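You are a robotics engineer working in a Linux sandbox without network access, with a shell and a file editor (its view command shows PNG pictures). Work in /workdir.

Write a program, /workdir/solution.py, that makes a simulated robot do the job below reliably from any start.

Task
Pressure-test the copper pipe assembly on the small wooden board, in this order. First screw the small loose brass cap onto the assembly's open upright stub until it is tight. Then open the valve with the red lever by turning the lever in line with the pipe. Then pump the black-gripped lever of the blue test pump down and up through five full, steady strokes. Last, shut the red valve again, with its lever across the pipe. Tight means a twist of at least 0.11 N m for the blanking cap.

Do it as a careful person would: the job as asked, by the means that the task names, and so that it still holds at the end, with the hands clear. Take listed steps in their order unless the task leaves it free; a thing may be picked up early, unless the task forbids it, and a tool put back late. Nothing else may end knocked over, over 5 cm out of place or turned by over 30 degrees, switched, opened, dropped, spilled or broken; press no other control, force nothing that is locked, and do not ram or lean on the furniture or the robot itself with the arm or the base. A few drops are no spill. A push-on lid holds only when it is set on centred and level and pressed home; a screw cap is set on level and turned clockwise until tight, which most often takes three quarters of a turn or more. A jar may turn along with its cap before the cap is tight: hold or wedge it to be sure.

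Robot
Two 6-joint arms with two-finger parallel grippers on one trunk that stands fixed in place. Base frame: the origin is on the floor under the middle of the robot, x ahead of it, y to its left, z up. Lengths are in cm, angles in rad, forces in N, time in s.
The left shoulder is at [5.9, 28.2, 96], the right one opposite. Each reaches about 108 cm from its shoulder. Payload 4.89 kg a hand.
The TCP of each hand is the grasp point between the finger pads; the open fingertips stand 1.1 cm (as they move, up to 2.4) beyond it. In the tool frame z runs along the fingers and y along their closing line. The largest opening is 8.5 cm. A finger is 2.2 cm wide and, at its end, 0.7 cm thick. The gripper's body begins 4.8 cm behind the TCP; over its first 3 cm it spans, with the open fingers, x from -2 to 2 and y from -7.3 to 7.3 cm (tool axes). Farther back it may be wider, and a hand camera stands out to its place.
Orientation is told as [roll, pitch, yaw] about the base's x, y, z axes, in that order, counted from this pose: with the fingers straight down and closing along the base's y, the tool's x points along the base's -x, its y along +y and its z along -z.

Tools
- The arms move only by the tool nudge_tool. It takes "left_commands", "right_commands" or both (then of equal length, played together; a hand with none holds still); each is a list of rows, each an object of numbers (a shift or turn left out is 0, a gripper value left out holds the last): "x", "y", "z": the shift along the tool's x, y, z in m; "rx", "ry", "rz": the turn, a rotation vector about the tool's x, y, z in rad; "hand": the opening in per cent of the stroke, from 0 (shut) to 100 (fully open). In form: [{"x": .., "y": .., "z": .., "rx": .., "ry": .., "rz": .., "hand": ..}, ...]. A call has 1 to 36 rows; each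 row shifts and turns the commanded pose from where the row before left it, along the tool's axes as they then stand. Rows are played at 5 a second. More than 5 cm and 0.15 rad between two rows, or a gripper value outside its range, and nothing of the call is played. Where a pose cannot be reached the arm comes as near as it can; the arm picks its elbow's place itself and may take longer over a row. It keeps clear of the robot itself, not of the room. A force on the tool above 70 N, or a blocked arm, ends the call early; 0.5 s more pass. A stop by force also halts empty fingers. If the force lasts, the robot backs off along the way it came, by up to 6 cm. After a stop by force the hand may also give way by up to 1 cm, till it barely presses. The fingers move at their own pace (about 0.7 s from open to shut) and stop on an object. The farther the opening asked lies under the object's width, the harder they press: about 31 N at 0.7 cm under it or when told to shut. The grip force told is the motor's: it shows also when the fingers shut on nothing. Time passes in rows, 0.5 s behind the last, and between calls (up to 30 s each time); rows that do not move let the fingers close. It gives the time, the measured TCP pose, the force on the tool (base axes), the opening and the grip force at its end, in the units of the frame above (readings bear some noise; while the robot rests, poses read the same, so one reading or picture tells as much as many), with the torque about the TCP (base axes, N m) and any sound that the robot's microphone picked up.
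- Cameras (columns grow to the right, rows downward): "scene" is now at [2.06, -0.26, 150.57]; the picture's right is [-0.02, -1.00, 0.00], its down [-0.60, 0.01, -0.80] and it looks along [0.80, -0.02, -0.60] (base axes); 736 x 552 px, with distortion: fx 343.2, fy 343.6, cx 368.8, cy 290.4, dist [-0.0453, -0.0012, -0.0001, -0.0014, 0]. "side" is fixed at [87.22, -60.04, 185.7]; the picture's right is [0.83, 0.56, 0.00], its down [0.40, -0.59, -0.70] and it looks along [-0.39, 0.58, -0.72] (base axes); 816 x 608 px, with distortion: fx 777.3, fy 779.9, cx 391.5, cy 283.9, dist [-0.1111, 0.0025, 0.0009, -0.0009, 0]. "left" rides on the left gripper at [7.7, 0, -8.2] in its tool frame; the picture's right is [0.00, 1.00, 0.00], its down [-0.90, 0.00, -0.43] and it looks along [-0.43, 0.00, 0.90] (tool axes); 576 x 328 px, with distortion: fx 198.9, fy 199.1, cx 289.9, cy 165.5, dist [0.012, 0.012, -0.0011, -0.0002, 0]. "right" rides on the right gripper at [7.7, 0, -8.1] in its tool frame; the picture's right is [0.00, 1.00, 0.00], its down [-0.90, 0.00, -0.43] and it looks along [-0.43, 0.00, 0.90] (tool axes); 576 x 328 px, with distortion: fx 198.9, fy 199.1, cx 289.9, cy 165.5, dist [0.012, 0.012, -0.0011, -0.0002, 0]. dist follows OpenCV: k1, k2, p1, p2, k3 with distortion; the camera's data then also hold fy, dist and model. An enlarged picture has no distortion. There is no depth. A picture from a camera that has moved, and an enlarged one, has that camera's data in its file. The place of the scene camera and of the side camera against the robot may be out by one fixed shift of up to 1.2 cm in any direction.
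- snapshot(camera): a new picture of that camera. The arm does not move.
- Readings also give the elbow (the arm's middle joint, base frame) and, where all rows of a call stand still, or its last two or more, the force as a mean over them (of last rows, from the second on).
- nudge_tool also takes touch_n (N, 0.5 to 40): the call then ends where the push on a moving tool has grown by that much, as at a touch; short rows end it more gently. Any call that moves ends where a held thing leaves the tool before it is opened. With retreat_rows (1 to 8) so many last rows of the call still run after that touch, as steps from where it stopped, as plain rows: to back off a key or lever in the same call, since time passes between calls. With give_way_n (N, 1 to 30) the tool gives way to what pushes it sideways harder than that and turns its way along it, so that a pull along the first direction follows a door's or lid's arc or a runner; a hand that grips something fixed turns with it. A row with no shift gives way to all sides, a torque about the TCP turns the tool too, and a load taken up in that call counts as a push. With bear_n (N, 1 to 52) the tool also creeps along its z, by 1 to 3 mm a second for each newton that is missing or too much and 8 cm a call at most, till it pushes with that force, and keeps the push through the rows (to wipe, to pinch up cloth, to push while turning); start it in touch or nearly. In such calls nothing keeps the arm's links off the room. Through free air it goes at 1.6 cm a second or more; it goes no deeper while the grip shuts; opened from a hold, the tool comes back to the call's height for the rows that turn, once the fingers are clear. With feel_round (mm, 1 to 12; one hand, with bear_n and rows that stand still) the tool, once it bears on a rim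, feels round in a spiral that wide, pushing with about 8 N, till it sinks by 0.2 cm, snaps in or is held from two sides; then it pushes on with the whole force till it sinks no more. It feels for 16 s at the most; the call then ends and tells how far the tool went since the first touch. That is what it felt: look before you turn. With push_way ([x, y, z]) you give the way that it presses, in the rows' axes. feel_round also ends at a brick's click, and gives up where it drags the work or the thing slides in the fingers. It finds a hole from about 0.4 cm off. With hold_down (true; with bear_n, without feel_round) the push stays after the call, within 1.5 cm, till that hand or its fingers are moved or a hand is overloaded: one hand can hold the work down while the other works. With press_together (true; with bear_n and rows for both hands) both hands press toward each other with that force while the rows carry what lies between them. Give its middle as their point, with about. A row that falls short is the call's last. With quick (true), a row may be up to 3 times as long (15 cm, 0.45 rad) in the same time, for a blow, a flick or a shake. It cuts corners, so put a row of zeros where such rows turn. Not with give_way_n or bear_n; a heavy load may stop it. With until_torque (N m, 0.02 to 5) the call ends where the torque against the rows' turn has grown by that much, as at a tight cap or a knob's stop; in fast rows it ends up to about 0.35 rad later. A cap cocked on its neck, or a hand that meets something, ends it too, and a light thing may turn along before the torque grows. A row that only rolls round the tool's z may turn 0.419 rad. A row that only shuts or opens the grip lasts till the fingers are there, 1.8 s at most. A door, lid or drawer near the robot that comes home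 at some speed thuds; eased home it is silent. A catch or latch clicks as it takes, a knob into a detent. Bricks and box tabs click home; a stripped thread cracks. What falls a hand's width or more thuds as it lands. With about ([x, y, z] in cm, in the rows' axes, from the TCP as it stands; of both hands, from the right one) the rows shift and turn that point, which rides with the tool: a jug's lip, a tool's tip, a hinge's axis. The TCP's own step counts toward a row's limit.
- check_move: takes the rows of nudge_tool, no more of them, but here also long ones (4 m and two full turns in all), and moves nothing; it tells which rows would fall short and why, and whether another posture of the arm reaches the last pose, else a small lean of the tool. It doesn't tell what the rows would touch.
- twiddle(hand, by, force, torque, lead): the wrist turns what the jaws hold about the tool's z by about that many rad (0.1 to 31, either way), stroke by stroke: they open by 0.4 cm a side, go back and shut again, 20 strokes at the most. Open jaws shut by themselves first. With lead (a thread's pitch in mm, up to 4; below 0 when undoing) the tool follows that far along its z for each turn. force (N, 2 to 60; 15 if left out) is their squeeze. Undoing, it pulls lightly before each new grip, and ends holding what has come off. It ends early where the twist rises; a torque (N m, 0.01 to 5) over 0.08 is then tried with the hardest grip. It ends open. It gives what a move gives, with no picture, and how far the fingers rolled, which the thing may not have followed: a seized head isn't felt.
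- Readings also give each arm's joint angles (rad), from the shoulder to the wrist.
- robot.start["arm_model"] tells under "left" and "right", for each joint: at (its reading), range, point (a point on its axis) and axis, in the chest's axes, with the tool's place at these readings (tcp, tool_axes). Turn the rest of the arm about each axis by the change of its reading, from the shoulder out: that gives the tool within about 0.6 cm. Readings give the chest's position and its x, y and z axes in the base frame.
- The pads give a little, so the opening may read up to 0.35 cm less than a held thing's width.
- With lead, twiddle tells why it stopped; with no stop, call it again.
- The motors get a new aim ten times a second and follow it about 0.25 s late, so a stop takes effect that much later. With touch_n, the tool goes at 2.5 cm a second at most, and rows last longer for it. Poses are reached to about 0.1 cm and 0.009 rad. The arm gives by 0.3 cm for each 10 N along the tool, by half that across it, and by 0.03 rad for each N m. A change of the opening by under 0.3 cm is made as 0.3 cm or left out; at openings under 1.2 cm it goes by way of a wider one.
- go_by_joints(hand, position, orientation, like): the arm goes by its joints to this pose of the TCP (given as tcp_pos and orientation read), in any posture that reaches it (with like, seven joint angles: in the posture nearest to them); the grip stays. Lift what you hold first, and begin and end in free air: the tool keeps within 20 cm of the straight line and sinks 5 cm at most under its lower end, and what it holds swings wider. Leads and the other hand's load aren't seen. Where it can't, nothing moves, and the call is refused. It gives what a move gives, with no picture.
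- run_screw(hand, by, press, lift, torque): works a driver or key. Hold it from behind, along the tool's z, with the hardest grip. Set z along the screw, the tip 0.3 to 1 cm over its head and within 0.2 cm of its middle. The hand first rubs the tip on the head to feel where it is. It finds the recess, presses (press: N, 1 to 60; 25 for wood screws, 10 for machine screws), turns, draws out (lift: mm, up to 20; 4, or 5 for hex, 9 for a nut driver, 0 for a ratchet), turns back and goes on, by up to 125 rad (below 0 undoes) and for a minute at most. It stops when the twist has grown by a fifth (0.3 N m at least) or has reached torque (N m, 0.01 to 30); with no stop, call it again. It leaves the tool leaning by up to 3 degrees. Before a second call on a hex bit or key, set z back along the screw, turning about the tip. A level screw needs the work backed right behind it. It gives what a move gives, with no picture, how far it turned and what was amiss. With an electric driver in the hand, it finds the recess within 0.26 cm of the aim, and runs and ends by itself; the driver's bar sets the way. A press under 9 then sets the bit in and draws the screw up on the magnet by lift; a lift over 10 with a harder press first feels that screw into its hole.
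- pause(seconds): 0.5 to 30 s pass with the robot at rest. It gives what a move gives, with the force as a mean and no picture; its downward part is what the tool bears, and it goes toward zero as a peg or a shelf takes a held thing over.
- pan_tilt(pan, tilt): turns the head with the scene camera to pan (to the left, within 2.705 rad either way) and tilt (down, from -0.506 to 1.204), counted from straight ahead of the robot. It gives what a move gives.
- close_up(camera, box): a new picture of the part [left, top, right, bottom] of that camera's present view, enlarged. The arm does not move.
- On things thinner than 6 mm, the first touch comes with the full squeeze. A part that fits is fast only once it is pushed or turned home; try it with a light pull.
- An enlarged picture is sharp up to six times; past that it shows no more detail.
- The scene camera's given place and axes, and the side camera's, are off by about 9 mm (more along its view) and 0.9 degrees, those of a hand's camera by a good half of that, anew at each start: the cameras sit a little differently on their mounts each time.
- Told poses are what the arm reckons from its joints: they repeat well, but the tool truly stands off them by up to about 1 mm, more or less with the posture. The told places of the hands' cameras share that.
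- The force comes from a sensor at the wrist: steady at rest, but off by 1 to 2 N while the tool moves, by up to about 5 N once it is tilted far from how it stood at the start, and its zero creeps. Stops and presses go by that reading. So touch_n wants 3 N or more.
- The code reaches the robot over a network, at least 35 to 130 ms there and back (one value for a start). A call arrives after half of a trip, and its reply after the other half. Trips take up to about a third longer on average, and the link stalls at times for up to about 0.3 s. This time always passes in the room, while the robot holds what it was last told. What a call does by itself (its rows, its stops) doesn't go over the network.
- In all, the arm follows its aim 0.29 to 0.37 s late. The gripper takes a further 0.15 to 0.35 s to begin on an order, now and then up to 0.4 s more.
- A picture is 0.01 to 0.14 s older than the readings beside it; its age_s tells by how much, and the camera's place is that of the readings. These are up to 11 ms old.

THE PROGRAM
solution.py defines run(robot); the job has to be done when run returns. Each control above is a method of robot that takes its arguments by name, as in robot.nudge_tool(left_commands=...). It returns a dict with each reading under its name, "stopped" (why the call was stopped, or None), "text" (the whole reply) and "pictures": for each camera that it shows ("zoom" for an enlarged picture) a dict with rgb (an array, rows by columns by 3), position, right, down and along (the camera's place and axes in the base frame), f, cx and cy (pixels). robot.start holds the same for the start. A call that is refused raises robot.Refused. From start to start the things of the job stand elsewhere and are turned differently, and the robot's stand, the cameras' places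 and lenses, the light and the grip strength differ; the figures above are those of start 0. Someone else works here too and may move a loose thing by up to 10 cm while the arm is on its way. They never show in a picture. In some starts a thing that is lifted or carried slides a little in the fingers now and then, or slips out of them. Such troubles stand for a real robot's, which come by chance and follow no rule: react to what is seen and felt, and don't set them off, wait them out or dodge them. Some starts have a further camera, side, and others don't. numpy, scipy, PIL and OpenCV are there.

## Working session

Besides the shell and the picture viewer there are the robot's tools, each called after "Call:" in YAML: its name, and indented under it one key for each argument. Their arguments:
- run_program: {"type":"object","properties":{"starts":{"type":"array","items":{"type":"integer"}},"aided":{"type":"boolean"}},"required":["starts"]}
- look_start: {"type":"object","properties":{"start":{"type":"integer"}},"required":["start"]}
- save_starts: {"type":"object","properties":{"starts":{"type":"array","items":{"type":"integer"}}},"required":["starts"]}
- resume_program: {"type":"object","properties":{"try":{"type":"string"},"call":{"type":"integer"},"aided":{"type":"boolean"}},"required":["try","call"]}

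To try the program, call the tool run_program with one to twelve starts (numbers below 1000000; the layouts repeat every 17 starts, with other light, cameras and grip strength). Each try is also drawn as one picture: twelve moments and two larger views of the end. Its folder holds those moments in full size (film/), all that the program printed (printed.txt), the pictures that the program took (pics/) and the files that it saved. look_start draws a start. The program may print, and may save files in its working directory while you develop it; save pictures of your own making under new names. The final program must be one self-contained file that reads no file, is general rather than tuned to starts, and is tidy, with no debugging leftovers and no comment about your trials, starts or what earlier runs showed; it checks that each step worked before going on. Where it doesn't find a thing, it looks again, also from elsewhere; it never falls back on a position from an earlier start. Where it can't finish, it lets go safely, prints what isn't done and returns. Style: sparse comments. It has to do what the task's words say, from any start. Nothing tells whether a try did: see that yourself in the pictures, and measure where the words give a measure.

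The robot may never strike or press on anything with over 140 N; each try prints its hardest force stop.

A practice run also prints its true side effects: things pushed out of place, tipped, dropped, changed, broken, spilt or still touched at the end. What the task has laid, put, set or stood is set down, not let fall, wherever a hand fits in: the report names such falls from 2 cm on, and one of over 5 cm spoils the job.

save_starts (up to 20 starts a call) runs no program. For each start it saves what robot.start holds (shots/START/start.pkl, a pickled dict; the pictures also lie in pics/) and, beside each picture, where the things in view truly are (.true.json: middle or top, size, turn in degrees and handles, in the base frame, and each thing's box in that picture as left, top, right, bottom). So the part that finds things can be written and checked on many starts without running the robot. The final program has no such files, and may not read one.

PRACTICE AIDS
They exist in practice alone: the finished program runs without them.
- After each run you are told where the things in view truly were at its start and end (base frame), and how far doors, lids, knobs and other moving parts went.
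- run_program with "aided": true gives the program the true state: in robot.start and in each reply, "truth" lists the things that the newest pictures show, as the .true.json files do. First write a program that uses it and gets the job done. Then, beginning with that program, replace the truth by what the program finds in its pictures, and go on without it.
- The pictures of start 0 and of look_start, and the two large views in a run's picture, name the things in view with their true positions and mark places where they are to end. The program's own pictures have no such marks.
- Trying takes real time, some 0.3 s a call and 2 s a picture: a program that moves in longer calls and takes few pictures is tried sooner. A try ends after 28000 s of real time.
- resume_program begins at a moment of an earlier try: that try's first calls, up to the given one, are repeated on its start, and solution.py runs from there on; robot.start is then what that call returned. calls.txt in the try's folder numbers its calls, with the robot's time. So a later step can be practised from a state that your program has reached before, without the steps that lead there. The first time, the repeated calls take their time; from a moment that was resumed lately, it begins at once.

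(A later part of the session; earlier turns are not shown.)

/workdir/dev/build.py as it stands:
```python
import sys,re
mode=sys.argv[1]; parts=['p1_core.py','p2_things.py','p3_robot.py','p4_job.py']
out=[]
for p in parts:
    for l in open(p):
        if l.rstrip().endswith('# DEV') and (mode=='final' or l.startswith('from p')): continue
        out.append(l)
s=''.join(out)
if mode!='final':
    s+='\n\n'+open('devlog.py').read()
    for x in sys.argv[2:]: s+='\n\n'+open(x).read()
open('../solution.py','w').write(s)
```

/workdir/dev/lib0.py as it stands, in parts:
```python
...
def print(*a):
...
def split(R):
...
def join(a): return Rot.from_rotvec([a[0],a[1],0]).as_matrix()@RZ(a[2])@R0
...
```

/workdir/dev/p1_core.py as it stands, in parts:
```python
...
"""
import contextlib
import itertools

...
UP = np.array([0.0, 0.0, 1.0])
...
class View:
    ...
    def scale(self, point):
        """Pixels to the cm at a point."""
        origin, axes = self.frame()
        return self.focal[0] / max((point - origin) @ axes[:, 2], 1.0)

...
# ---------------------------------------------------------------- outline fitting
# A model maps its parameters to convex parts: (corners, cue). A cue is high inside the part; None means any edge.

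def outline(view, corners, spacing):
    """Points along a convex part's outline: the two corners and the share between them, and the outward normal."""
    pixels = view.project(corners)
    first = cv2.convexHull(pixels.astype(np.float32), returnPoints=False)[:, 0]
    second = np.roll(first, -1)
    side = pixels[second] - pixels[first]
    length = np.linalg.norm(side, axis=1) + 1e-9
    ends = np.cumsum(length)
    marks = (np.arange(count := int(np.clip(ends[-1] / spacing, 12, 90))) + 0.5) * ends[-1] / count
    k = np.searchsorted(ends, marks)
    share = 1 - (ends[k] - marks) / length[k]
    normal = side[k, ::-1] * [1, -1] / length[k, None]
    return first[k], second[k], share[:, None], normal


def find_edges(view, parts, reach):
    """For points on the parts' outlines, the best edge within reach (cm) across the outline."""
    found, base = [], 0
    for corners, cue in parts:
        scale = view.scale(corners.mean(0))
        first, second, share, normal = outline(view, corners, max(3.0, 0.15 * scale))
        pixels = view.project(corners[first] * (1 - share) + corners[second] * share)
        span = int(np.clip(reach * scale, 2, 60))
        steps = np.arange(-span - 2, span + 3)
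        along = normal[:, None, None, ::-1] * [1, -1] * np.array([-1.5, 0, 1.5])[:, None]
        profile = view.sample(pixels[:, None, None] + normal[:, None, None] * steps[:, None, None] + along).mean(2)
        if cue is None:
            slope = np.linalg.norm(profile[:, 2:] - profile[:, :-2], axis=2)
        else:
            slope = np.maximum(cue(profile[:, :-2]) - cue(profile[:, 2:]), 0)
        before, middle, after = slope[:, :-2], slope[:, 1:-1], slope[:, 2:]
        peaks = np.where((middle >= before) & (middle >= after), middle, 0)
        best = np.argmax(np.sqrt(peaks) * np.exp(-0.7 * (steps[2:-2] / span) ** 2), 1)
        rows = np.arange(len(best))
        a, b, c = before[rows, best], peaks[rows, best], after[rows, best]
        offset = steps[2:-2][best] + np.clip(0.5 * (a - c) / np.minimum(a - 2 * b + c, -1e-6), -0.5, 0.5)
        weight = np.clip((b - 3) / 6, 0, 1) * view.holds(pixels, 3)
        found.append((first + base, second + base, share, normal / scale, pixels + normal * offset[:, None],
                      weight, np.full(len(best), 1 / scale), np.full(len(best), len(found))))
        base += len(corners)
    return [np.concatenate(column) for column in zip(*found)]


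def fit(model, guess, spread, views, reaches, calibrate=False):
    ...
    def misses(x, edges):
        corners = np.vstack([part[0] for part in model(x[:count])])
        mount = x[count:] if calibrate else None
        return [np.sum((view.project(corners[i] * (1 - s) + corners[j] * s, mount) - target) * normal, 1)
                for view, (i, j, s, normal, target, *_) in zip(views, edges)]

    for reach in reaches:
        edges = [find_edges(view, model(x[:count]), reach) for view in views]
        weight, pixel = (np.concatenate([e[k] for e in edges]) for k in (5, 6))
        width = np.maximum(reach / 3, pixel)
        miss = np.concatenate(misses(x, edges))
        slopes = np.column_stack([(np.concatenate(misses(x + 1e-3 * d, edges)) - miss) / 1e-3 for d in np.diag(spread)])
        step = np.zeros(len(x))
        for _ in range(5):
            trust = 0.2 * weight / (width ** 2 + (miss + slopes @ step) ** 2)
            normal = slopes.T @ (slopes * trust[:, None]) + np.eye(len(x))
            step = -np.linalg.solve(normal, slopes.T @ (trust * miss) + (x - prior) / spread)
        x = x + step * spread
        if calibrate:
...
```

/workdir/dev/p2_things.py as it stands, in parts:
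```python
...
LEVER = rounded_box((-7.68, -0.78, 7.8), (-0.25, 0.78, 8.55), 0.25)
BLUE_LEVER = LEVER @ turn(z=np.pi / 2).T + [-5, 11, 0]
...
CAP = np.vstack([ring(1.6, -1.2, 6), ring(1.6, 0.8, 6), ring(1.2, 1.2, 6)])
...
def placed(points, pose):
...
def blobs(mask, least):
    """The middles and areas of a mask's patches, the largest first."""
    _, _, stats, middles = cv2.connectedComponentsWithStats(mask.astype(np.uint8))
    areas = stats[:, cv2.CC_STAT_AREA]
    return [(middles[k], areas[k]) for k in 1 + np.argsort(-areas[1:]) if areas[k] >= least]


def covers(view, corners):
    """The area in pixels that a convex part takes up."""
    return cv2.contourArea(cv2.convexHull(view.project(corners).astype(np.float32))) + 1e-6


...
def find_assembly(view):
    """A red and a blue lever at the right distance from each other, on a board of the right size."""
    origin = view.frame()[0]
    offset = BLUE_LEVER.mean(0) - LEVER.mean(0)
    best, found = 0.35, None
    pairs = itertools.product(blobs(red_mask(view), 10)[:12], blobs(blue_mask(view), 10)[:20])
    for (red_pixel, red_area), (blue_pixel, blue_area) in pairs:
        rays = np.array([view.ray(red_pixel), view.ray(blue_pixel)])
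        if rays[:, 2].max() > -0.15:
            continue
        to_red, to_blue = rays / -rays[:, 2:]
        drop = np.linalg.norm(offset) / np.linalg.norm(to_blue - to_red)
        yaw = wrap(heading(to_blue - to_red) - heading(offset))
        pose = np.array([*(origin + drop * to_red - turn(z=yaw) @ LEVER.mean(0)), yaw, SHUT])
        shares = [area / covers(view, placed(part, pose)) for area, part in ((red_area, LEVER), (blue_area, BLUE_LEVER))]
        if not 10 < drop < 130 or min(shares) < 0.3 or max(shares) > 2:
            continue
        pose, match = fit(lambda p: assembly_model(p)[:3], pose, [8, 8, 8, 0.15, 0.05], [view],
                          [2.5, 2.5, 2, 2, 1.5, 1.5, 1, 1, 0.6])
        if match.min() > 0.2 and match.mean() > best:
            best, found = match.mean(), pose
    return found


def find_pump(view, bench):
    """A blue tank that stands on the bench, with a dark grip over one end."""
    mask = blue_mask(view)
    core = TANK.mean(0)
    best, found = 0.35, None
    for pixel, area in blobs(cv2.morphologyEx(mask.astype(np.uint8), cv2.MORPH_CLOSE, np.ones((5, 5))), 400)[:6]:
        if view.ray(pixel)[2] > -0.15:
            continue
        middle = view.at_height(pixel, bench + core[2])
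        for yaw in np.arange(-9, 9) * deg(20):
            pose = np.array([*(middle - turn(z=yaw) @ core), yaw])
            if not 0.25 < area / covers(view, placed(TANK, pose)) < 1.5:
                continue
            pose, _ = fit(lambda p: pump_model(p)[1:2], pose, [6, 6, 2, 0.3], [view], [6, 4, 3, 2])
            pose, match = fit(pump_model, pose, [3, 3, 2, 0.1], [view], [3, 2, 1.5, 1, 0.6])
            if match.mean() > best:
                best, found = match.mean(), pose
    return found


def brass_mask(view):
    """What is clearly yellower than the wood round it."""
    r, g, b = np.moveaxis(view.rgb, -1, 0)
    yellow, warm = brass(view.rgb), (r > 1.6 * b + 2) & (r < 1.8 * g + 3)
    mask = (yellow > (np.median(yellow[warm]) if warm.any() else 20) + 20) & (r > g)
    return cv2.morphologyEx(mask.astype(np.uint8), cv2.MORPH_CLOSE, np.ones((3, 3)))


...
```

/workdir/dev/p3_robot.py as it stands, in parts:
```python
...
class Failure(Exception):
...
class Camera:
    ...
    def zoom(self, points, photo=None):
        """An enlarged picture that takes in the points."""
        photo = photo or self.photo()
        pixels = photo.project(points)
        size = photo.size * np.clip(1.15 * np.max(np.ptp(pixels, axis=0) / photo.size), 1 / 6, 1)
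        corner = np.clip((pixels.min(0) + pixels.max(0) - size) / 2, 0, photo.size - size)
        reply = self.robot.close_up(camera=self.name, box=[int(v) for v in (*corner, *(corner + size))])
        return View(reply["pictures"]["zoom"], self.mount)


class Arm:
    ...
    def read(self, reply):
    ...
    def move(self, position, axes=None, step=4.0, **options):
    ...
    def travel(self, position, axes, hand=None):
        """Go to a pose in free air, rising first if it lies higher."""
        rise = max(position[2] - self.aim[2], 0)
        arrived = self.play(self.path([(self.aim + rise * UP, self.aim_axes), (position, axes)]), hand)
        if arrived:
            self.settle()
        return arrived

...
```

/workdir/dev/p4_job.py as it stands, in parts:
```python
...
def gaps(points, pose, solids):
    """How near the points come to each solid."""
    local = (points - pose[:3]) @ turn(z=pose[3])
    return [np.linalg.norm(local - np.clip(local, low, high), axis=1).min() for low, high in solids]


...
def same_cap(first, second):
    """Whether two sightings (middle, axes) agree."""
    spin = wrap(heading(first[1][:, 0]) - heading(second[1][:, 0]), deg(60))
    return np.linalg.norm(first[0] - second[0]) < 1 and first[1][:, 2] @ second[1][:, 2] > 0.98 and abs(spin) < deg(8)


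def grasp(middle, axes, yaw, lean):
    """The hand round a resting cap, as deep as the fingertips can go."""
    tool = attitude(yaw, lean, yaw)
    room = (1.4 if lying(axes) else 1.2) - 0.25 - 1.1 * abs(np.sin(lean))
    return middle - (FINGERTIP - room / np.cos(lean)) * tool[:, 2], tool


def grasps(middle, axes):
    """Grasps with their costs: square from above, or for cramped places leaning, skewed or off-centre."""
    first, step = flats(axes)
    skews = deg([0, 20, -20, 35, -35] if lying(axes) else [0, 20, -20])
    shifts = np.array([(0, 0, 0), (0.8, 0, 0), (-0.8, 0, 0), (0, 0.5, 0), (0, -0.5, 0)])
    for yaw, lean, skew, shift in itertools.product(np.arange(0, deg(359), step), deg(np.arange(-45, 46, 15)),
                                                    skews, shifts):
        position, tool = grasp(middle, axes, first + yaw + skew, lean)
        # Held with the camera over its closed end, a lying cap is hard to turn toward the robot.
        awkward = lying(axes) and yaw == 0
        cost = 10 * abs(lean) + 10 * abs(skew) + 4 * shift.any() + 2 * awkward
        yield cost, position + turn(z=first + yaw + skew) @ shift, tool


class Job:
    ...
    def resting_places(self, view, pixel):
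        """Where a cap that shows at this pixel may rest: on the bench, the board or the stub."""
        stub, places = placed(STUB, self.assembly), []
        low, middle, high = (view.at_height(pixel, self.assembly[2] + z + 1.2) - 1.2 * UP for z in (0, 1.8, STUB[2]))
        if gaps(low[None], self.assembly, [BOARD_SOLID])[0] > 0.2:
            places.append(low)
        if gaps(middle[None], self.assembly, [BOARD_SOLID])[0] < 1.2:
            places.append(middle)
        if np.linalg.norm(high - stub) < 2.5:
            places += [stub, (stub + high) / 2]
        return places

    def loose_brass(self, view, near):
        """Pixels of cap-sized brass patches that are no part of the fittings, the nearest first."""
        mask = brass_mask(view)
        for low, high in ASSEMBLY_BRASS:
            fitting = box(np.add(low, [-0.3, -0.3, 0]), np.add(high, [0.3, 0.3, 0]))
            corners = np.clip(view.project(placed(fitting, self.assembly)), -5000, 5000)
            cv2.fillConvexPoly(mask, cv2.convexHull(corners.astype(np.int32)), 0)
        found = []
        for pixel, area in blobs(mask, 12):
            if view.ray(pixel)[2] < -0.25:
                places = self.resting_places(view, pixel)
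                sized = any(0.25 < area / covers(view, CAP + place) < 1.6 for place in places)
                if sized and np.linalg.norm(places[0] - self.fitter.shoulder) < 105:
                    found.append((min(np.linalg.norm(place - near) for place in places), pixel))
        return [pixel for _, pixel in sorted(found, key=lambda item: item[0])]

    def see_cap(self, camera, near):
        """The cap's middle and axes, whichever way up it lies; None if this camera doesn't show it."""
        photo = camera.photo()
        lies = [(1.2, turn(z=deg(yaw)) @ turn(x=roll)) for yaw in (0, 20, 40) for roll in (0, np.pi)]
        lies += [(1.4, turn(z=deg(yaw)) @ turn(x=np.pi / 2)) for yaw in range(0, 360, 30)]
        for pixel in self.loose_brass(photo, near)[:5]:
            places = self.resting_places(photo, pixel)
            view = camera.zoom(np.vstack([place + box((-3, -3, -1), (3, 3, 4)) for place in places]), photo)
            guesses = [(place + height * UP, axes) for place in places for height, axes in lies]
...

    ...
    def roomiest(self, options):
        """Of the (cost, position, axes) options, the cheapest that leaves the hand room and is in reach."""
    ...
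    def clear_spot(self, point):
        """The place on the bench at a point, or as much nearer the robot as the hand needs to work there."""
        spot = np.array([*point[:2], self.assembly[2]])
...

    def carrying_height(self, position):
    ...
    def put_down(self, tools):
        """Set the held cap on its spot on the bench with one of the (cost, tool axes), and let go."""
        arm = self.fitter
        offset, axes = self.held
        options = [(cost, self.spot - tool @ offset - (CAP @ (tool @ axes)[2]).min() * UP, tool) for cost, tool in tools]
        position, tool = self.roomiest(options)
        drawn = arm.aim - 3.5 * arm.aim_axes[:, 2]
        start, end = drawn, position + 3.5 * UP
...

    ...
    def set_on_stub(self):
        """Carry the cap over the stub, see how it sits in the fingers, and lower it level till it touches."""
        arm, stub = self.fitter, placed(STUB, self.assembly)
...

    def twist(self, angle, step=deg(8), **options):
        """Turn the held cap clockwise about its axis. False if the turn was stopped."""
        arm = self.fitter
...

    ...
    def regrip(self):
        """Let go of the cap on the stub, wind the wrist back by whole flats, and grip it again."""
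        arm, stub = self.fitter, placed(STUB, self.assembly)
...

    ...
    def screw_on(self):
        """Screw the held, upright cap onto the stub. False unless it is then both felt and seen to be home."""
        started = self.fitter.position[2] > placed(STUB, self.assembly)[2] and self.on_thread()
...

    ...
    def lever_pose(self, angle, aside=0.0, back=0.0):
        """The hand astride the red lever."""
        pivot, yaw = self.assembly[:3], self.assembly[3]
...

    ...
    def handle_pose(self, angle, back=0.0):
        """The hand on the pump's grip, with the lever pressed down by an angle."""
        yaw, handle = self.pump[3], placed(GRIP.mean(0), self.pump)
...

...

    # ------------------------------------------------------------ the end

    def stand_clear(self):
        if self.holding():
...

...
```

```bash
cd /workdir/dev; python - <<'E'
import re
drop=["An enlarged picture that takes in","Go to a pose in free air","How near the points come","Whether two sightings","The middles and areas","The area in pixels that","Where a cap that shows at this pixel","The hand astride","The place on the bench at a point","For points on the parts' outlines","What is clearly yellower","A red and a blue lever at","A blue tank that stands","Pixels of cap-sized","The hand on the pump's grip","Let go of the cap on the stub","Pixels to the cm","The hand round a resting cap","Set the held cap on its spot","Turn the held cap clockwise","Grasps with their costs","Carry the cap over the stub","The cap's middle and axes, whichever","Screw the held, upright"]
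n=0
for f in ['p1_core.py','p2_things.py','p3_robot.py','p4_job.py']:
    out=[]
    for l in open(f):
        if l.strip().startswith('"""') and any(l.strip()[3:].startswith(d) for d in drop): n+=1; continue
        out.append(l)
    s=''.join(out).replace('covers(','pixel_area(')
    s=s.replace('''        shares = [area / pixel_area(view, placed(part, pose)) for area, part in ((red_area, LEVER), (blue_area, BLUE_LEVER))]
''','''        shares = [red_area / pixel_area(view, placed(LEVER, pose)),
                  blue_area / pixel_area(view, placed(BLUE_LEVER, pose))]
''')
    s=s.replace('''        options = [(cost, self.spot - tool @ offset - (CAP @ (tool @ axes)[2]).min() * UP, tool) for cost, tool in tools]
        position, tool = self.roomiest(options)
''','''        position, tool = self.roomiest((cost, self.spot - tool @ offset - (CAP @ (tool @ axes)[2]).min() * UP, tool)
                                       for cost, tool in tools)
''')
    s=s.replace('''    # ------------------------------------------------------------ the end

''','')
    open(f,'w').write(s)
print(n,len(drop))
E
python build.py final; cd ..; awk 'length>120{print FILENAME": "FNR": "length}' solution.py; python - <<'E'
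import ast,re,collections
s=open('/workdir/solution.py').read(); t=ast.parse(s)
names=collections.Counter(re.findall(r'\w+',s))
for n in ast.walk(t):
    if isinstance(n,(ast.FunctionDef,ast.ClassDef)) and names[n.name]<2: print('unused',n.name)
    if isinstance(n,ast.Name) and isinstance(n.ctx,ast.Store) and names[n.id]<2: print('unused',n.id)
print(re.findall(r'\n\n\n\n',s), [i for i,l in enumerate(s.splitlines()) if l!=l.rstrip()])
E
sed -n '195,212p;340,356p;498,520p' solution.py; tail -42 solution.py
```

```text
24 24
unused run
[] []
        for _ in range(5):
            trust = 0.2 * weight / (width ** 2 + (miss + slopes @ step) ** 2)
            normal = slopes.T @ (slopes * trust[:, None]) + np.eye(len(x))
            step = -np.linalg.solve(normal, slopes.T @ (trust * miss) + (x - prior) / spread)
        x = x + step * spread
        if calibrate:
            views[0].mount[:] = x[count:]
    match = [np.bincount(e[7], (np.abs(miss) < np.maximum(0.06, 1.2 * e[6])) * e[5]) / np.bincount(e[7])
             for e, miss in zip(edges, misses(x, edges))]
    return x[:count], np.array(match)


# ---------------------------------------------------------------- the things
# Assembly: origin on the bench under the red lever's pivot, y toward the stub. Pose: x, y, z, yaw, lever angle.
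# Pump: origin on the bench under the lever's pivot, the lever toward -x. Pose: x, y, z, yaw.
# Cap: origin in its middle, z toward its closed end, x toward a corner.

LEVER = rounded_box((-7.68, -0.78, 7.8), (-0.25, 0.78, 8.55), 0.25)


def best_cap(view, guesses, spread):
    return max((fit_cap(view, middle, axes, spread) for middle, axes in guesses), key=lambda found: found[0])


# ---------------------------------------------------------------- the robot

DOWN = np.diag([-1.0, 1.0, -1.0])
CAMERA_PLACE = np.array([7.7, 0.0, -8.15])
CAMERA_SIGHT = unit([-0.22, 0.0, 0.975])


class Failure(Exception):
    pass



    def park(self):
        position = self.shoulder + [38, 6 * self.sign, 40]
        self.play(self.path([(position, attitude(0.0))]))


# ---------------------------------------------------------------- room for the hand

BOARD_SOLID = (BOARD.min(0), BOARD.max(0))
ASSEMBLY_BRASS = [((-1.6, -3, 3.2), (1.6, 3, 7.4)), ((-8.4, 9.6, 3.2), (-1.5, 12.4, 6.4)),
                  ((-6, 10, 6.4), (-4, 12, 7.6)), ((-1.2, 19.8, 8.2), (1.2, 22.2, 11))]
ASSEMBLY_SOLIDS = ASSEMBLY_BRASS + [BOARD_SOLID, ((-1.2, -14, 0), (1.2, 22.2, 6.1)),
                                    ((-7.7, -0.8, 7.6), (1, 0.8, 8.6)), ((-5.8, 3.3, 7.6), (-4.2, 12, 8.6))]
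PUMP_SOLIDS = [((-26, -10.5, 0), (10, 10.5, 14)), ((-37, -2, 14), (4, 8, 40))]


def lattice(low, high):
    return np.array(list(itertools.product(*(np.linspace(a, b, int(b - a) + 2) for a, b in zip(low, high)))))


HALF_HAND = np.vstack([lattice((-1.1, 2.3, -0.5), (1.1, 3.1, 2.2)), lattice((-1.4, 2, -2.5), (1.4, 4.5, -0.5)),
                       lattice((-2, 1.5, -7.8), (2, 6, -2.5)), lattice((-4.3, 0, -24), (4.3, 4.3, -7.8)),
                       lattice((4, 0, -11), (10, 3.5, -6.5)), lattice((-6, 0, -11), (-3, 2.5, -7))])
        arm.travel(*self.handle_pose(0, back=7))
        return made

    def pump_up(self):
        arm, strokes, needles = self.pumper, 0, []
        self.fitter.park()
        for _ in range(3):
            self.measure_pump()
            arm.travel(*self.handle_pose(0, back=7), hand=80)
            needles.append(self.needle())
            strokes += self.work_handle(STROKES - strokes)
            if strokes == STROKES:
                break
        before, after = needles[0], self.needle()
        arm.park()
        need(strokes == STROKES, f"only {strokes} full strokes were made")
        need(before is None or after is None or np.linalg.norm(after - before) > 0.25, "the gauge shows no pressure")

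    def stand_clear(self):
        if self.holding():
            with contextlib.suppress(Failure, self.robot.Refused):
                self.set_aside()
        for arm in self.arms:
            with contextlib.suppress(self.robot.Refused):
                arm.park()


def run(robot):
    job = Job(robot)
    steps = [("find the assembly and the pump", job.survey),
             ("screw the cap on tight", job.cap_the_stub),
             ("open the red valve", lambda: job.turn_valve(OPEN)),
             ("pump five strokes", job.pump_up),
             ("shut the red valve", lambda: job.turn_valve(SHUT))]
    for index, (name, step) in enumerate(steps):
        try:
            step()
        except Exception as reason:
            print(f"Stopped: {reason}. Not done: {'; '.join(left for left, _ in steps[index:])}.")
            break
        print(f"Done: {name}.")
    job.stand_clear()
```

```bash
cd /workdir/dev; python - <<'E'
s=open('p1_core.py').read()
def rep(a,b):
    global s
    assert s.count(a)==1,(s.count(a),a)
    s=s.replace(a,b)
rep("import contextlib\n","import collections\nimport contextlib\n")
rep('''None means any edge.

''','''None means any edge.

Edges = collections.namedtuple("Edges", "first second share normal target weight pixel part")


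''')
rep("    return [np.concatenate(column) for column in zip(*found)]","    return Edges(*map(np.concatenate, zip(*found)))")
rep('''        weight, pixel = (np.concatenate([e[k] for e in edges]) for k in (5, 6))
        width = np.maximum(reach / 3, pixel)
''','''        weight = np.concatenate([e.weight for e in edges])
        width = np.maximum(reach / 3, np.concatenate([e.pixel for e in edges]))
''')
rep('''    match = [np.bincount(e[7], (np.abs(miss) < np.maximum(0.06, 1.2 * e[6])) * e[5]) / np.bincount(e[7])
''','''    match = [np.bincount(e.part, (np.abs(miss) < np.maximum(0.06, 1.2 * e.pixel)) * e.weight) / np.bincount(e.part)
''')
rep('''    marks = (np.arange(count := int(np.clip(ends[-1] / spacing, 12, 90))) + 0.5) * ends[-1] / count
''','''    count = int(np.clip(ends[-1] / spacing, 12, 90))
    marks = (np.arange(count) + 0.5) * ends[-1] / count
''')
open('p1_core.py','w').write(s)
E
python t12.py
cat > stage8.py <<'E'
def give_up(self):
    self.fitter.move(self.carrying_height(self.fitter.aim))
    raise Failure("staged stop with the cap in hand")
Job.set_on_stub = give_up
E
python build.py dev stage8.py
```

```text
    0.91 [-0.58 21.29 12.21] [0. 0. 1.]
../runs/018_start20/23_see.pkl 1.0551509857177734
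    0.89 [-0.59 21.26 12.22] [-0.  0.  1.]
../runs/018_start20/24_see.pkl 1.3897161483764648
    0.92 [-0.58 21.3  12.2 ] [0. 0. 1.]
../runs/018_start20/25_see.pkl 1.0469660758972168
    0.88 [-0.72 21.13 12.18] [0. 0. 1.]
../runs/018_start20/26_see.pkl 1.266256332397461
    0.9 [-0.61 21.31 12.22] [-0. -0.  1.]
../runs/018_start20/27_see.pkl 1.4699499607086182
```

Call:
run_program:
  starts: [5]

```text
start 5: the program ran to its end; ended at 62 s after 47 calls; force stops 0; side effects: none; picture: runs/023_start5/film.png
truly, at the start (base frame, cm): test manifold middle [74.0, 11.5, 95.5], turned -90.0 degrees; test line valve middle [71.7, 3.0, 98.1], turned to 0.0 degrees (shut 0.0, open 90.0); test pump lever middle [71.3, -30.0, 121.9], turned to -0.0 degrees (shut 0.0, open 30.0)
truly, at the end (base frame, cm): test manifold middle [74.0, 11.5, 95.5], turned -90.0 degrees; test line valve middle [71.7, 3.0, 98.1], turned to 0.0 degrees (shut 0.0, open 90.0); test pump lever middle [71.3, -30.0, 121.9], turned to -0.0 degrees (shut 0.0, open 30.0)
truly, parts that move: test line valve turns from 0 (shut) to 90 (open) degrees: 0 at the start, 0 to 0 on the way, 0 at the end; test pump lever turns from 0 (shut) to 30 (open) degrees: -0 at the start, -0 to -0 on the way, -0 at the end; release valve turns from 0 (shut) to 90 (open) degrees: 0 at the start, 0 to 0 on the way, 0 at the end; pipe bender lever turns from 0 (shut) to 130 (open) degrees: 0 at the start, 0 to 0 on the way, 0 at the end; spanners drawer slides from 0 (shut) to 360 (open) mm: 0 at the start, 0 to 0 on the way, 0 at the end
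Done: find the assembly and the pump.
Stopped: staged stop with the cap in hand. Not done: screw the cap on tight; open the red valve; pump five strokes; shut the red valve.
```

```bash
cd /workdir/dev; python build.py final; cd ..; awk 'length>120' solution.py; grep -n -E '\bkeep\(|^\s*log\(|DEV|open\(' solution.py; python -c "import solution; print('ok')"; md5sum solution.py
```

```text
ok
f1ce4020ca94b17f270b5071a39fa108  solution.py
```

Call:
run_program:
  starts: [2001,2002,2003,2004,2005,2006,2007,2008,2009,2010,2011,2012]

```text
start 2001: the program ran to its end; ended at 217 s after 140 calls; force stops 0; side effects: none; picture: runs/024_start2001/film.png
truly, at the start (base frame, cm): test manifold middle [74.0, 16.5, 95.5], turned -90.0 degrees; test line valve middle [71.7, 8.0, 98.1], turned to 0.0 degrees (shut 0.0, open 90.0); test pump lever middle [71.3, -25.0, 121.9], turned to -0.0 degrees (shut 0.0, open 30.0)
truly, at the end (base frame, cm): test manifold middle [74.0, 16.5, 95.5], turned -90.0 degrees; test line valve middle [71.7, 8.0, 98.1], turned to -0.0 degrees (shut 0.0, open 90.0); test pump lever middle [71.3, -25.0, 121.9], turned to -0.0 degrees (shut 0.0, open 30.0)
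truly, parts that move: test line valve turns from 0 (shut) to 90 (open) degrees: 0 at the start, 0 to 90 on the way, -0 at the end; test pump lever turns from 0 (shut) to 30 (open) degrees: -0 at the start, -0 to 30 on the way, -0 at the end; release valve turns from 0 (shut) to 90 (open) degrees: 0 at the start, 0 to 0 on the way, 0 at the end; pipe bender lever turns from 0 (shut) to 130 (open) degrees: 0 at the start, 0 to 0 on the way, 0 at the end; spanners drawer slides from 0 (shut) to 360 (open) mm: 0 at the start, 0 to 0 on the way, 0 at the end; last length of the copper pipe turns from 0 (shut) to 45 (open) degrees: -0 at the start, -0 to -0 on the way, -0 at the end
Done: find the assembly and the pump.
The cap bears a twist of 0.51 N m.
Done: screw the cap on tight.
Done: open the red valve.
Done: pump five strokes.
Done: shut the red valve.

start 2002: the program ran to its end; ended at 219 s after 140 calls; force stops 0; side effects: none; picture: runs/024_start2002/film.png
truly, at the start (base frame, cm): test manifold middle [74.0, 11.5, 95.5], turned -90.0 degrees; test line valve middle [71.7, 3.0, 98.1], turned to 0.0 degrees (shut 0.0, open 90.0); test pump lever middle [71.3, -30.0, 121.9], turned to -0.0 degrees (shut 0.0, open 30.0)
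truly, at the end (base frame, cm): test manifold middle [74.0, 11.5, 95.5], turned -90.0 degrees; test line valve middle [71.7, 3.0, 98.1], turned to -0.0 degrees (shut 0.0, open 90.0); test pump lever middle [71.3, -30.0, 121.9], turned to -0.0 degrees (shut 0.0, open 30.0)
truly, parts that move: test line valve turns from 0 (shut) to 90 (open) degrees: 0 at the start, 0 to 90 on the way, -0 at the end; test pump lever turns from 0 (shut) to 30 (open) degrees: -0 at the start, -0 to 30 on the way, -0 at the end; release valve turns from 0 (shut) to 90 (open) degrees: 0 at the start, 0 to 0 on the way, 0 at the end; last length of the copper pipe turns from 0 (shut) to 45 (open) degrees: 0 at the start, 0 to 0 on the way, 0 at the end; pipe bender lever turns from 0 (shut) to 130 (open) degrees: 0 at the start, 0 to 0 on the way, 0 at the end; third length of the copper pipe turns from 0 (shut) to 45 (open) degrees: 0 at the start, 0 to 0 on the way, 0 at the end; second length of the copper pipe turns from 0 (shut) to 45 (open) degrees: 0 at the start, 0 to 0 on the way, 0 at the end; spanners drawer slides from 0 (shut) to 360 (open) mm: 0 at the start, 0 to 0 on the way, 0 at the end
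Done: find the assembly and the pump.
The cap bears a twist of 0.41 N m.
Done: screw the cap on tight.
Done: open the red valve.
Done: pump five strokes.
Done: shut the red valve.

start 2003: the program ran to its end; ended at 221 s after 140 calls; force stops 0; side effects: none; picture: runs/024_start2003/film.png
truly, at the start (base frame, cm): test manifold middle [74.0, 6.5, 95.5], turned -90.0 degrees; test line valve middle [71.7, -2.0, 98.1], turned to 0.0 degrees (shut 0.0, open 90.0); test pump lever middle [71.3, -35.0, 121.9], turned to -0.0 degrees (shut 0.0, open 30.0); pipe bender lever middle [65.6, 38.1, 96.7], turned to 0.0 degrees (shut 0.0, open 130.0); release valve middle [70.0, 5.6, 98.1], turned to 0.0 degrees (shut 0.0, open 90.0); blanking cap middle [61.0, 5.0, 91.2], turned 180.0 degrees
truly, at the end (base frame, cm): test manifold middle [74.0, 6.5, 95.5], turned -90.0 degrees; test line valve middle [71.7, -2.0, 98.1], turned to -0.0 degrees (shut 0.0, open 90.0); test pump lever middle [71.3, -35.0, 121.9], turned to -0.0 degrees (shut 0.0, open 30.0)
truly, parts that move: test line valve turns from 0 (shut) to 90 (open) degrees: 0 at the start, 0 to 90 on the way, -0 at the end; test pump lever turns from 0 (shut) to 30 (open) degrees: -0 at the start, -0 to 30 on the way, -0 at the end; pipe bender lever turns from 0 (shut) to 130 (open) degrees: 0 at the start, 0 to 0 on the way, 0 at the end; release valve turns from 0 (shut) to 90 (open) degrees: 0 at the start, 0 to 0 on the way, 0 at the end; spanners drawer slides from 0 (shut) to 360 (open) mm: 0 at the start, 0 to 0 on the way, 0 at the end
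Done: find the assembly and the pump.
The cap bears a twist of 0.42 N m.
Done: screw the cap on tight.
Done: open the red valve.
Done: pump five strokes.
Done: shut the red valve.

start 2004: the program ran to its end; ended at 220 s after 140 calls; force stops 0; side effects: none; picture: runs/024_start2004/film.png
truly, at the start (base frame, cm): test manifold middle [74.0, 6.5, 95.5], turned -90.0 degrees; test line valve middle [71.7, -2.0, 98.1], turned to 0.0 degrees (shut 0.0, open 90.0); test pump lever middle [71.3, -35.0, 121.9], turned to -0.0 degrees (shut 0.0, open 30.0); pipe bender lever middle [65.6, 38.1, 96.7], turned to 0.0 degrees (shut 0.0, open 130.0); last length of the copper pipe middle [60.0, 31.8, 90.5], turned to -0.0 degrees (shut 0.0, open 45.0); third length of the copper pipe middle [60.0, 38.5, 90.5], turned to -0.0 degrees (shut 0.0, open 45.0); second length of the copper pipe middle [60.0, 40.4, 90.5], turned to -0.0 degrees (shut 0.0, open 45.0); first length of the copper pipe middle [60.0, 42.2, 90.5], turned to 0.0 degrees (shut 0.0, open 45.0); release valve middle [70.0, 5.6, 98.1], turned to 0.0 degrees (shut 0.0, open 90.0); blanking cap middle [61.0, 5.0, 91.2], turned 180.0 degrees; soft copper pipe middle [60.0, 52.5, 90.5], turned -90.0 degrees
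truly, at the end (base frame, cm): test manifold middle [74.0, 6.5, 95.5], turned -90.0 degrees; test line valve middle [71.7, -2.0, 98.1], turned to -0.0 degrees (shut 0.0, open 90.0); test pump lever middle [71.3, -35.0, 121.9], turned to -0.0 degrees (shut 0.0, open 30.0)
truly, parts that move: test line valve turns from 0 (shut) to 90 (open) degrees: 0 at the start, 0 to 90 on the way, -0 at the end; test pump lever turns from 0 (shut) to 30 (open) degrees: -0 at the start, -0 to 30 on the way, -0 at the end; pipe bender lever turns from 0 (shut) to 130 (open) degrees: 0 at the start, 0 to 0 on the way, 0 at the end; last length of the copper pipe turns from 0 (shut) to 45 (open) degrees: -0 at the start, -0 to -0 on the way, -0 at the end; third length of the copper pipe turns from 0 (shut) to 45 (open) degrees: -0 at the start, -0 to -0 on the way, -0 at the end; second length of the copper pipe turns from 0 (shut) to 45 (open) degrees: -0 at the start, -0 to -0 on the way, -0 at the end; first length of the copper pipe turns from 0 (shut) to 45 (open) degrees: 0 at the start, 0 to 0 on the way, 0 at the end; release valve turns from 0 (shut) to 90 (open) degrees: 0 at the start, 0 to 0 on the way, 0 at the end
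Done: find the assembly and the pump.
The cap bears a twist of 0.52 N m.
Done: screw the cap on tight.
Done: open the red valve.
Done: pump five strokes.
Done: shut the red valve.

start 2005: the program ran to its end; ended at 464 s after 291 calls; force stops 0; side effects: none; picture: runs/024_start2005/film.png
truly, at the start (base frame, cm): test manifold middle [74.0, 11.5, 95.5], turned -90.0 degrees; test line valve middle [71.7, 3.0, 98.1], turned to 0.0 degrees (shut 0.0, open 90.0); test pump lever middle [71.3, -30.0, 121.9], turned to -0.0 degrees (shut 0.0, open 30.0); pipe bender lever middle [65.6, 43.1, 96.7], turned to 0.0 degrees (shut 0.0, open 130.0); last length of the copper pipe middle [60.0, 33.2, 90.5], turned to 0.0 degrees (shut 0.0, open 45.0); third length of the copper pipe middle [60.0, 39.9, 90.5], turned to 0.0 degrees (shut 0.0, open 45.0); release valve middle [70.0, 10.6, 98.1], turned to 0.0 degrees (shut 0.0, open 90.0); second length of the copper pipe middle [60.0, 41.8, 90.5], turned to 0.0 degrees (shut 0.0, open 45.0); first length of the copper pipe middle [60.0, 43.6, 90.5], turned to 0.0 degrees (shut 0.0, open 45.0); blanking cap middle [61.0, 10.0, 91.2], turned 180.0 degrees; soft copper pipe middle [60.0, 53.9, 90.5], turned -90.0 degrees
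truly, at the end (base frame, cm): test manifold middle [74.0, 11.5, 95.5], turned -90.0 degrees; test line valve middle [71.7, 3.0, 98.1], turned to -0.0 degrees (shut 0.0, open 90.0); test pump lever middle [71.3, -30.0, 121.9], turned to -0.0 degrees (shut 0.0, open 30.0)
truly, parts that move: test line valve turns from 0 (shut) to 90 (open) degrees: 0 at the start, 0 to 90 on the way, -0 at the end; test pump lever turns from 0 (shut) to 30 (open) degrees: -0 at the start, -0 to 30 on the way, -0 at the end; pipe bender lever turns from 0 (shut) to 130 (open) degrees: 0 at the start, 0 to 0 on the way, 0 at the end; last length of the copper pipe turns from 0 (shut) to 45 (open) degrees: 0 at the start, 0 to 0 on the way, 0 at the end; third length of the copper pipe turns from 0 (shut) to 45 (open) degrees: 0 at the start, 0 to 0 on the way, 0 at the end; release valve turns from 0 (shut) to 90 (open) degrees: 0 at the start, 0 to 0 on the way, 0 at the end; second length of the copper pipe turns from 0 (shut) to 45 (open) degrees: 0 at the start, 0 to 0 on the way, 0 at the end; first length of the copper pipe turns from 0 (shut) to 45 (open) degrees: 0 at the start, 0 to 0 on the way, 0 at the end
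Done: find the assembly and the pump.
The cap is out of the fingers.
The cap bears a twist of 0.55 N m.
Done: screw the cap on tight.
Done: open the red valve.
Done: pump five strokes.
Done: shut the red valve.

start 2006: the program ran to its end; ended at 216 s after 140 calls; force stops 0; side effects: none; picture: runs/024_start2006/film.png
truly, at the start (base frame, cm): test manifold middle [74.0, 11.5, 95.5], turned -90.0 degrees; test line valve middle [71.7, 3.0, 98.1], turned to 0.0 degrees (shut 0.0, open 90.0); test pump lever middle [71.3, -30.0, 121.9], turned to -0.0 degrees (shut 0.0, open 30.0)
truly, at the end (base frame, cm): test manifold middle [74.0, 11.5, 95.5], turned -90.0 degrees; test line valve middle [71.7, 3.0, 98.1], turned to -0.0 degrees (shut 0.0, open 90.0); test pump lever middle [71.3, -30.0, 121.9], turned to -0.0 degrees (shut 0.0, open 30.0)
truly, parts that move: test line valve turns from 0 (shut) to 90 (open) degrees: 0 at the start, 0 to 90 on the way, -0 at the end; test pump lever turns from 0 (shut) to 30 (open) degrees: -0 at the start, -0 to 30 on the way, -0 at the end; release valve turns from 0 (shut) to 90 (open) degrees: 0 at the start, 0 to 0 on the way, 0 at the end; pipe bender lever turns from 0 (shut) to 130 (open) degrees: 0 at the start, 0 to 0 on the way, 0 at the end; spanners drawer slides from 0 (shut) to 360 (open) mm: 0 at the start, 0 to 0 on the way, 0 at the end; last length of the copper pipe turns from 0 (shut) to 45 (open) degrees: -0 at the start, -0 to -0 on the way, -0 at the end; third length of the copper pipe turns from 0 (shut) to 45 (open) degrees: -0 at the start, -0 to -0 on the way, -0 at the end
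Done: find the assembly and the pump.
The cap bears a twist of 0.32 N m.
Done: screw the cap on tight.
Done: open the red valve.
Done: pump five strokes.
Done: shut the red valve.

start 2007: the program ran to its end; ended at 216 s after 140 calls; force stops 0; side effects: none; picture: runs/024_start2007/film.png
truly, at the start (base frame, cm): test manifold middle [79.0, 6.5, 95.5], turned -90.0 degrees; test line valve middle [76.7, -2.0, 98.1], turned to 0.0 degrees (shut 0.0, open 90.0); test pump lever middle [76.3, -35.0, 121.9], turned to -0.0 degrees (shut 0.0, open 30.0)
truly, at the end (base frame, cm): test manifold middle [79.0, 6.5, 95.5], turned -90.0 degrees; test line valve middle [76.7, -2.0, 98.1], turned to -0.0 degrees (shut 0.0, open 90.0); test pump lever middle [76.3, -35.0, 121.9], turned to -0.0 degrees (shut 0.0, open 30.0)
truly, parts that move: test line valve turns from 0 (shut) to 90 (open) degrees: 0 at the start, 0 to 90 on the way, -0 at the end; test pump lever turns from 0 (shut) to 30 (open) degrees: -0 at the start, -0 to 30 on the way, -0 at the end; release valve turns from 0 (shut) to 90 (open) degrees: 0 at the start, 0 to 0 on the way, -0 at the end; pipe bender lever turns from 0 (shut) to 130 (open) degrees: 0 at the start, 0 to 0 on the way, 0 at the end; spanners drawer slides from 0 (shut) to 360 (open) mm: 0 at the start, 0 to 0 on the way, 0 at the end
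Done: find the assembly and the pump.
The cap bears a twist of 0.50 N m.
Done: screw the cap on tight.
Done: open the red valve.
Done: pump five strokes.
Done: shut the red valve.

start 2008: the program ran to its end; ended at 216 s after 140 calls; force stops 0; side effects: none; picture: runs/024_start2008/film.png
truly, at the start (base frame, cm): test manifold middle [74.0, 6.5, 95.5], turned -90.0 degrees; test line valve middle [71.7, -2.0, 98.1], turned to 0.0 degrees (shut 0.0, open 90.0); test pump lever middle [71.3, -35.0, 121.9], turned to -0.0 degrees (shut 0.0, open 30.0)
truly, at the end (base frame, cm): test manifold middle [74.0, 6.5, 95.5], turned -90.0 degrees; test line valve middle [71.7, -2.0, 98.1], turned to -0.0 degrees (shut 0.0, open 90.0); test pump lever middle [71.3, -35.0, 121.9], turned to -0.0 degrees (shut 0.0, open 30.0)
truly, parts that move: test line valve turns from 0 (shut) to 90 (open) degrees: 0 at the start, 0 to 90 on the way, -0 at the end; test pump lever turns from 0 (shut) to 30 (open) degrees: -0 at the start, -0 to 30 on the way, -0 at the end; release valve turns from 0 (shut) to 90 (open) degrees: 0 at the start, 0 to 0 on the way, 0 at the end; pipe bender lever turns from 0 (shut) to 130 (open) degrees: 0 at the start, 0 to 0 on the way, 0 at the end; spanners drawer slides from 0 (shut) to 360 (open) mm: 0 at the start, 0 to 0 on the way, 0 at the end
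Done: find the assembly and the pump.
The cap bears a twist of 0.45 N m.
Done: screw the cap on tight.
Done: open the red valve.
Done: pump five strokes.
Done: shut the red valve.

start 2009: the program ran to its end; ended at 243 s after 160 calls; force stops 0; side effects: none; picture: runs/024_start2009/film.png
truly, at the start (base frame, cm): test manifold middle [79.0, 6.5, 95.5], turned -90.0 degrees; test line valve middle [76.7, -2.0, 98.1], turned to 0.0 degrees (shut 0.0, open 90.0); test pump lever middle [76.3, -35.0, 121.9], turned to -0.0 degrees (shut 0.0, open 30.0); pipe bender lever middle [70.6, 38.1, 96.7], turned to 0.0 degrees (shut 0.0, open 130.0); release valve middle [75.0, 5.6, 98.1], turned to 0.0 degrees (shut 0.0, open 90.0); blanking cap middle [66.0, 5.0, 91.2], turned 180.0 degrees
truly, at the end (base frame, cm): test manifold middle [79.0, 6.5, 95.5], turned -90.0 degrees; test line valve middle [76.7, -2.0, 98.1], turned to -0.0 degrees (shut 0.0, open 90.0); test pump lever middle [76.3, -35.0, 121.9], turned to -0.0 degrees (shut 0.0, open 30.0)
truly, parts that move: test line valve turns from 0 (shut) to 90 (open) degrees: 0 at the start, 0 to 90 on the way, -0 at the end; test pump lever turns from 0 (shut) to 30 (open) degrees: -0 at the start, -0 to 30 on the way, -0 at the end; pipe bender lever turns from 0 (shut) to 130 (open) degrees: 0 at the start, 0 to 0 on the way, 0 at the end; release valve turns from 0 (shut) to 90 (open) degrees: 0 at the start, 0 to 0 on the way, 0 at the end; spanners drawer slides from 0 (shut) to 360 (open) mm: 0 at the start, 0 to 0 on the way, 0 at the end
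Done: find the assembly and the pump.
The cap bears a twist of 0.61 N m.
Done: screw the cap on tight.
Done: open the red valve.
Done: pump five strokes.
Done: shut the red valve.

start 2010: the program ran to its end; ended at 212 s after 142 calls; force stops 0; side effects: none; picture: runs/024_start2010/film.png
truly, at the start (base frame, cm): test manifold middle [79.0, 16.5, 95.5], turned -90.0 degrees; test line valve middle [76.7, 8.0, 98.1], turned to 0.0 degrees (shut 0.0, open 90.0); test pump lever middle [76.3, -25.0, 121.9], turned to -0.0 degrees (shut 0.0, open 30.0)
truly, at the end (base frame, cm): test manifold middle [79.0, 16.5, 95.5], turned -90.0 degrees; test line valve middle [76.7, 8.0, 98.1], turned to -0.0 degrees (shut 0.0, open 90.0); test pump lever middle [76.3, -25.0, 121.9], turned to -0.0 degrees (shut 0.0, open 30.0)
truly, parts that move: test line valve turns from 0 (shut) to 90 (open) degrees: 0 at the start, 0 to 90 on the way, -0 at the end; test pump lever turns from 0 (shut) to 30 (open) degrees: -0 at the start, -0 to 30 on the way, -0 at the end; release valve turns from 0 (shut) to 90 (open) degrees: 0 at the start, 0 to 0 on the way, 0 at the end; pipe bender lever turns from 0 (shut) to 130 (open) degrees: 0 at the start, 0 to 0 on the way, 0 at the end; spanners drawer slides from 0 (shut) to 360 (open) mm: 0 at the start, 0 to 0 on the way, 0 at the end
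Done: find the assembly and the pump.
The cap bears a twist of 0.78 N m.
Done: screw the cap on tight.
Done: open the red valve.
Done: pump five strokes.
Done: shut the red valve.

start 2011: the program ran to its end; ended at 247 s after 158 calls; force stops 0; side effects: none; picture: runs/024_start2011/film.png
truly, at the start (base frame, cm): test manifold middle [74.0, 11.5, 95.5], turned -90.0 degrees; test line valve middle [71.7, 3.0, 98.1], turned to 0.0 degrees (shut 0.0, open 90.0); test pump lever middle [71.3, -30.0, 121.9], turned to -0.0 degrees (shut 0.0, open 30.0); pipe bender lever middle [65.6, 43.1, 96.7], turned to 0.0 degrees (shut 0.0, open 130.0); release valve middle [70.0, 10.6, 98.1], turned to 0.0 degrees (shut 0.0, open 90.0); blanking cap middle [61.0, 10.0, 91.2], turned 180.0 degrees
truly, at the end (base frame, cm): test manifold middle [74.0, 11.5, 95.5], turned -90.0 degrees; test line valve middle [71.7, 3.0, 98.1], turned to -0.0 degrees (shut 0.0, open 90.0); test pump lever middle [71.3, -30.0, 121.9], turned to -0.0 degrees (shut 0.0, open 30.0)
truly, parts that move: test line valve turns from 0 (shut) to 90 (open) degrees: 0 at the start, 0 to 90 on the way, -0 at the end; test pump lever turns from 0 (shut) to 30 (open) degrees: -0 at the start, -0 to 30 on the way, -0 at the end; pipe bender lever turns from 0 (shut) to 130 (open) degrees: 0 at the start, 0 to 0 on the way, 0 at the end; release valve turns from 0 (shut) to 90 (open) degrees: 0 at the start, 0 to 0 on the way, 0 at the end; spanners drawer slides from 0 (shut) to 360 (open) mm: 0 at the start, 0 to 0 on the way, 0 at the end; last length of the copper pipe turns from 0 (shut) to 45 (open) degrees: -0 at the start, -0 to -0 on the way, -0 at the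 end
Done: find the assembly and the pump.
The cap is out of the fingers.
The cap bears a twist of 0.48 N m.
Done: screw the cap on tight.
Done: open the red valve.
Done: pump five strokes.
Done: shut the red valve.

start 2012: the program ran to its end; ended at 449 s after 294 calls; force stops 0; side effects: none; picture: runs/024_start2012/film.png
truly, at the start (base frame, cm): test manifold middle [74.0, 11.5, 95.5], turned -90.0 degrees; test line valve middle [71.7, 3.0, 98.1], turned to 0.0 degrees (shut 0.0, open 90.0); test pump lever middle [71.3, -30.0, 121.9], turned to -0.0 degrees (shut 0.0, open 30.0)
truly, at the end (base frame, cm): test manifold middle [74.0, 11.5, 95.5], turned -90.0 degrees; test line valve middle [71.7, 3.0, 98.1], turned to -0.0 degrees (shut 0.0, open 90.0); test pump lever middle [71.3, -30.0, 121.9], turned to -0.0 degrees (shut 0.0, open 30.0)
truly, parts that move: test line valve turns from 0 (shut) to 90 (open) degrees: 0 at the start, 0 to 90 on the way, -0 at the end; test pump lever turns from 0 (shut) to 30 (open) degrees: -0 at the start, -0 to 30 on the way, -0 at the end; release valve turns from 0 (shut) to 90 (open) degrees: 0 at the start, 0 to 0 on the way, 0 at the end; pipe bender lever turns from 0 (shut) to 130 (open) degrees: 0 at the start, 0 to 0 on the way, 0 at the end; spanners drawer slides from 0 (shut) to 360 (open) mm: 0 at the start, 0 to 0 on the way, 0 at the end
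Done: find the assembly and the pump.
The cap is out of the fingers.
The cap bears a twist of 0.45 N m.
Done: screw the cap on tight.
Done: open the red valve.
Done: pump five strokes.
Done: shut the red valve.
```

```bash
cd /workdir/dev; diff <(awk '{print $4}' ../runs/024_start2008/calls.txt) <(awk '{print $4}' ../runs/024_start2009/calls.txt) | tr '\n' ' '; echo; ls ../runs/024_start2009/pics | grep png | tr '\n' ' '; echo; ls ../runs/024_start2008/pics | grep png | tr '\n' ' '
cat > fin.py <<'E'
import glob,cv2,sys,numpy as np
rows=[]
for d in sorted(glob.glob(f'../runs/{sys.argv[1]}_*')):
    z=sorted(glob.glob(d+'/pics/*zoom*.png'))
    pick=[z[-10],z[-8],z[-4],z[-3],z[-1]]
    ims=[cv2.resize(cv2.imread(f),(192,110),interpolation=cv2.INTER_AREA) for f in pick]
    cv2.putText(ims[0],d.split('start')[1],(3,14),0,.5,(255,255,255))
    rows.append(np.hstack(ims))
h=len(rows)//2
cv2.imwrite('/workdir/pics/a.png',np.hstack([np.vstack(rows[:h]),np.vstack(rows[h:])]))
E
python fin.py 024
```

```text
3a4,11 > nudge_tool > pan_tilt > snapshot > pan_tilt > snapshot > pan_tilt > snapshot > nudge_tool 87a96,107 > nudge_tool > pause > snapshot > close_up > nudge_tool > pause > snapshot > close_up > nudge_tool > pause > snapshot > close_up 
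000_left.png 000_right.png 000_scene.png 000_side.png 001_scene.png 002_scene.png 007_scene.png 009_scene.png 011_scene.png 014_left.png 018_left.png 019_zoom.png 023_left.png 024_zoom.png 028_left.png 029_zoom.png 032_left.png 033_zoom.png 037_left.png 038_zoom.png 042_left.png 043_zoom.png 050_left.png 051_zoom.png 059_left.png 060_zoom.png 095_left.png 096_zoom.png 099_left.png 100_zoom.png 113_left.png 114_zoom.png 119_right.png 120_zoom.png 124_right.png 125_zoom.png 128_right.png 129_zoom.png 133_right.png 134_zoom.png 137_right.png 138_zoom.png 142_right.png 143_zoom.png 146_right.png 147_zoom.png 168_right.png 169_zoom.png 173_left.png 174_zoom.png 187_left.png 188_zoom.png 
000_left.png 000_right.png 000_scene.png 000_side.png 001_scene.png 002_scene.png 005_left.png 009_left.png 010_zoom.png 013_left.png 014_zoom.png 018_left.png 019_zoom.png 022_left.png 023_zoom.png 027_left.png 028_zoom.png 032_left.png 033_zoom.png 040_left.png 041_zoom.png 048_left.png 049_zoom.png 084_left.png 085_zoom.png 088_left.png 089_zoom.png 103_left.png 104_zoom.png 109_right.png 110_zoom.png 113_right.png 114_zoom.png 118_right.png 119_zoom.png 122_right.png 123_zoom.png 145_right.png 146_zoom.png 150_left.png 151_zoom.png 164_left.png 165_zoom.png 
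```

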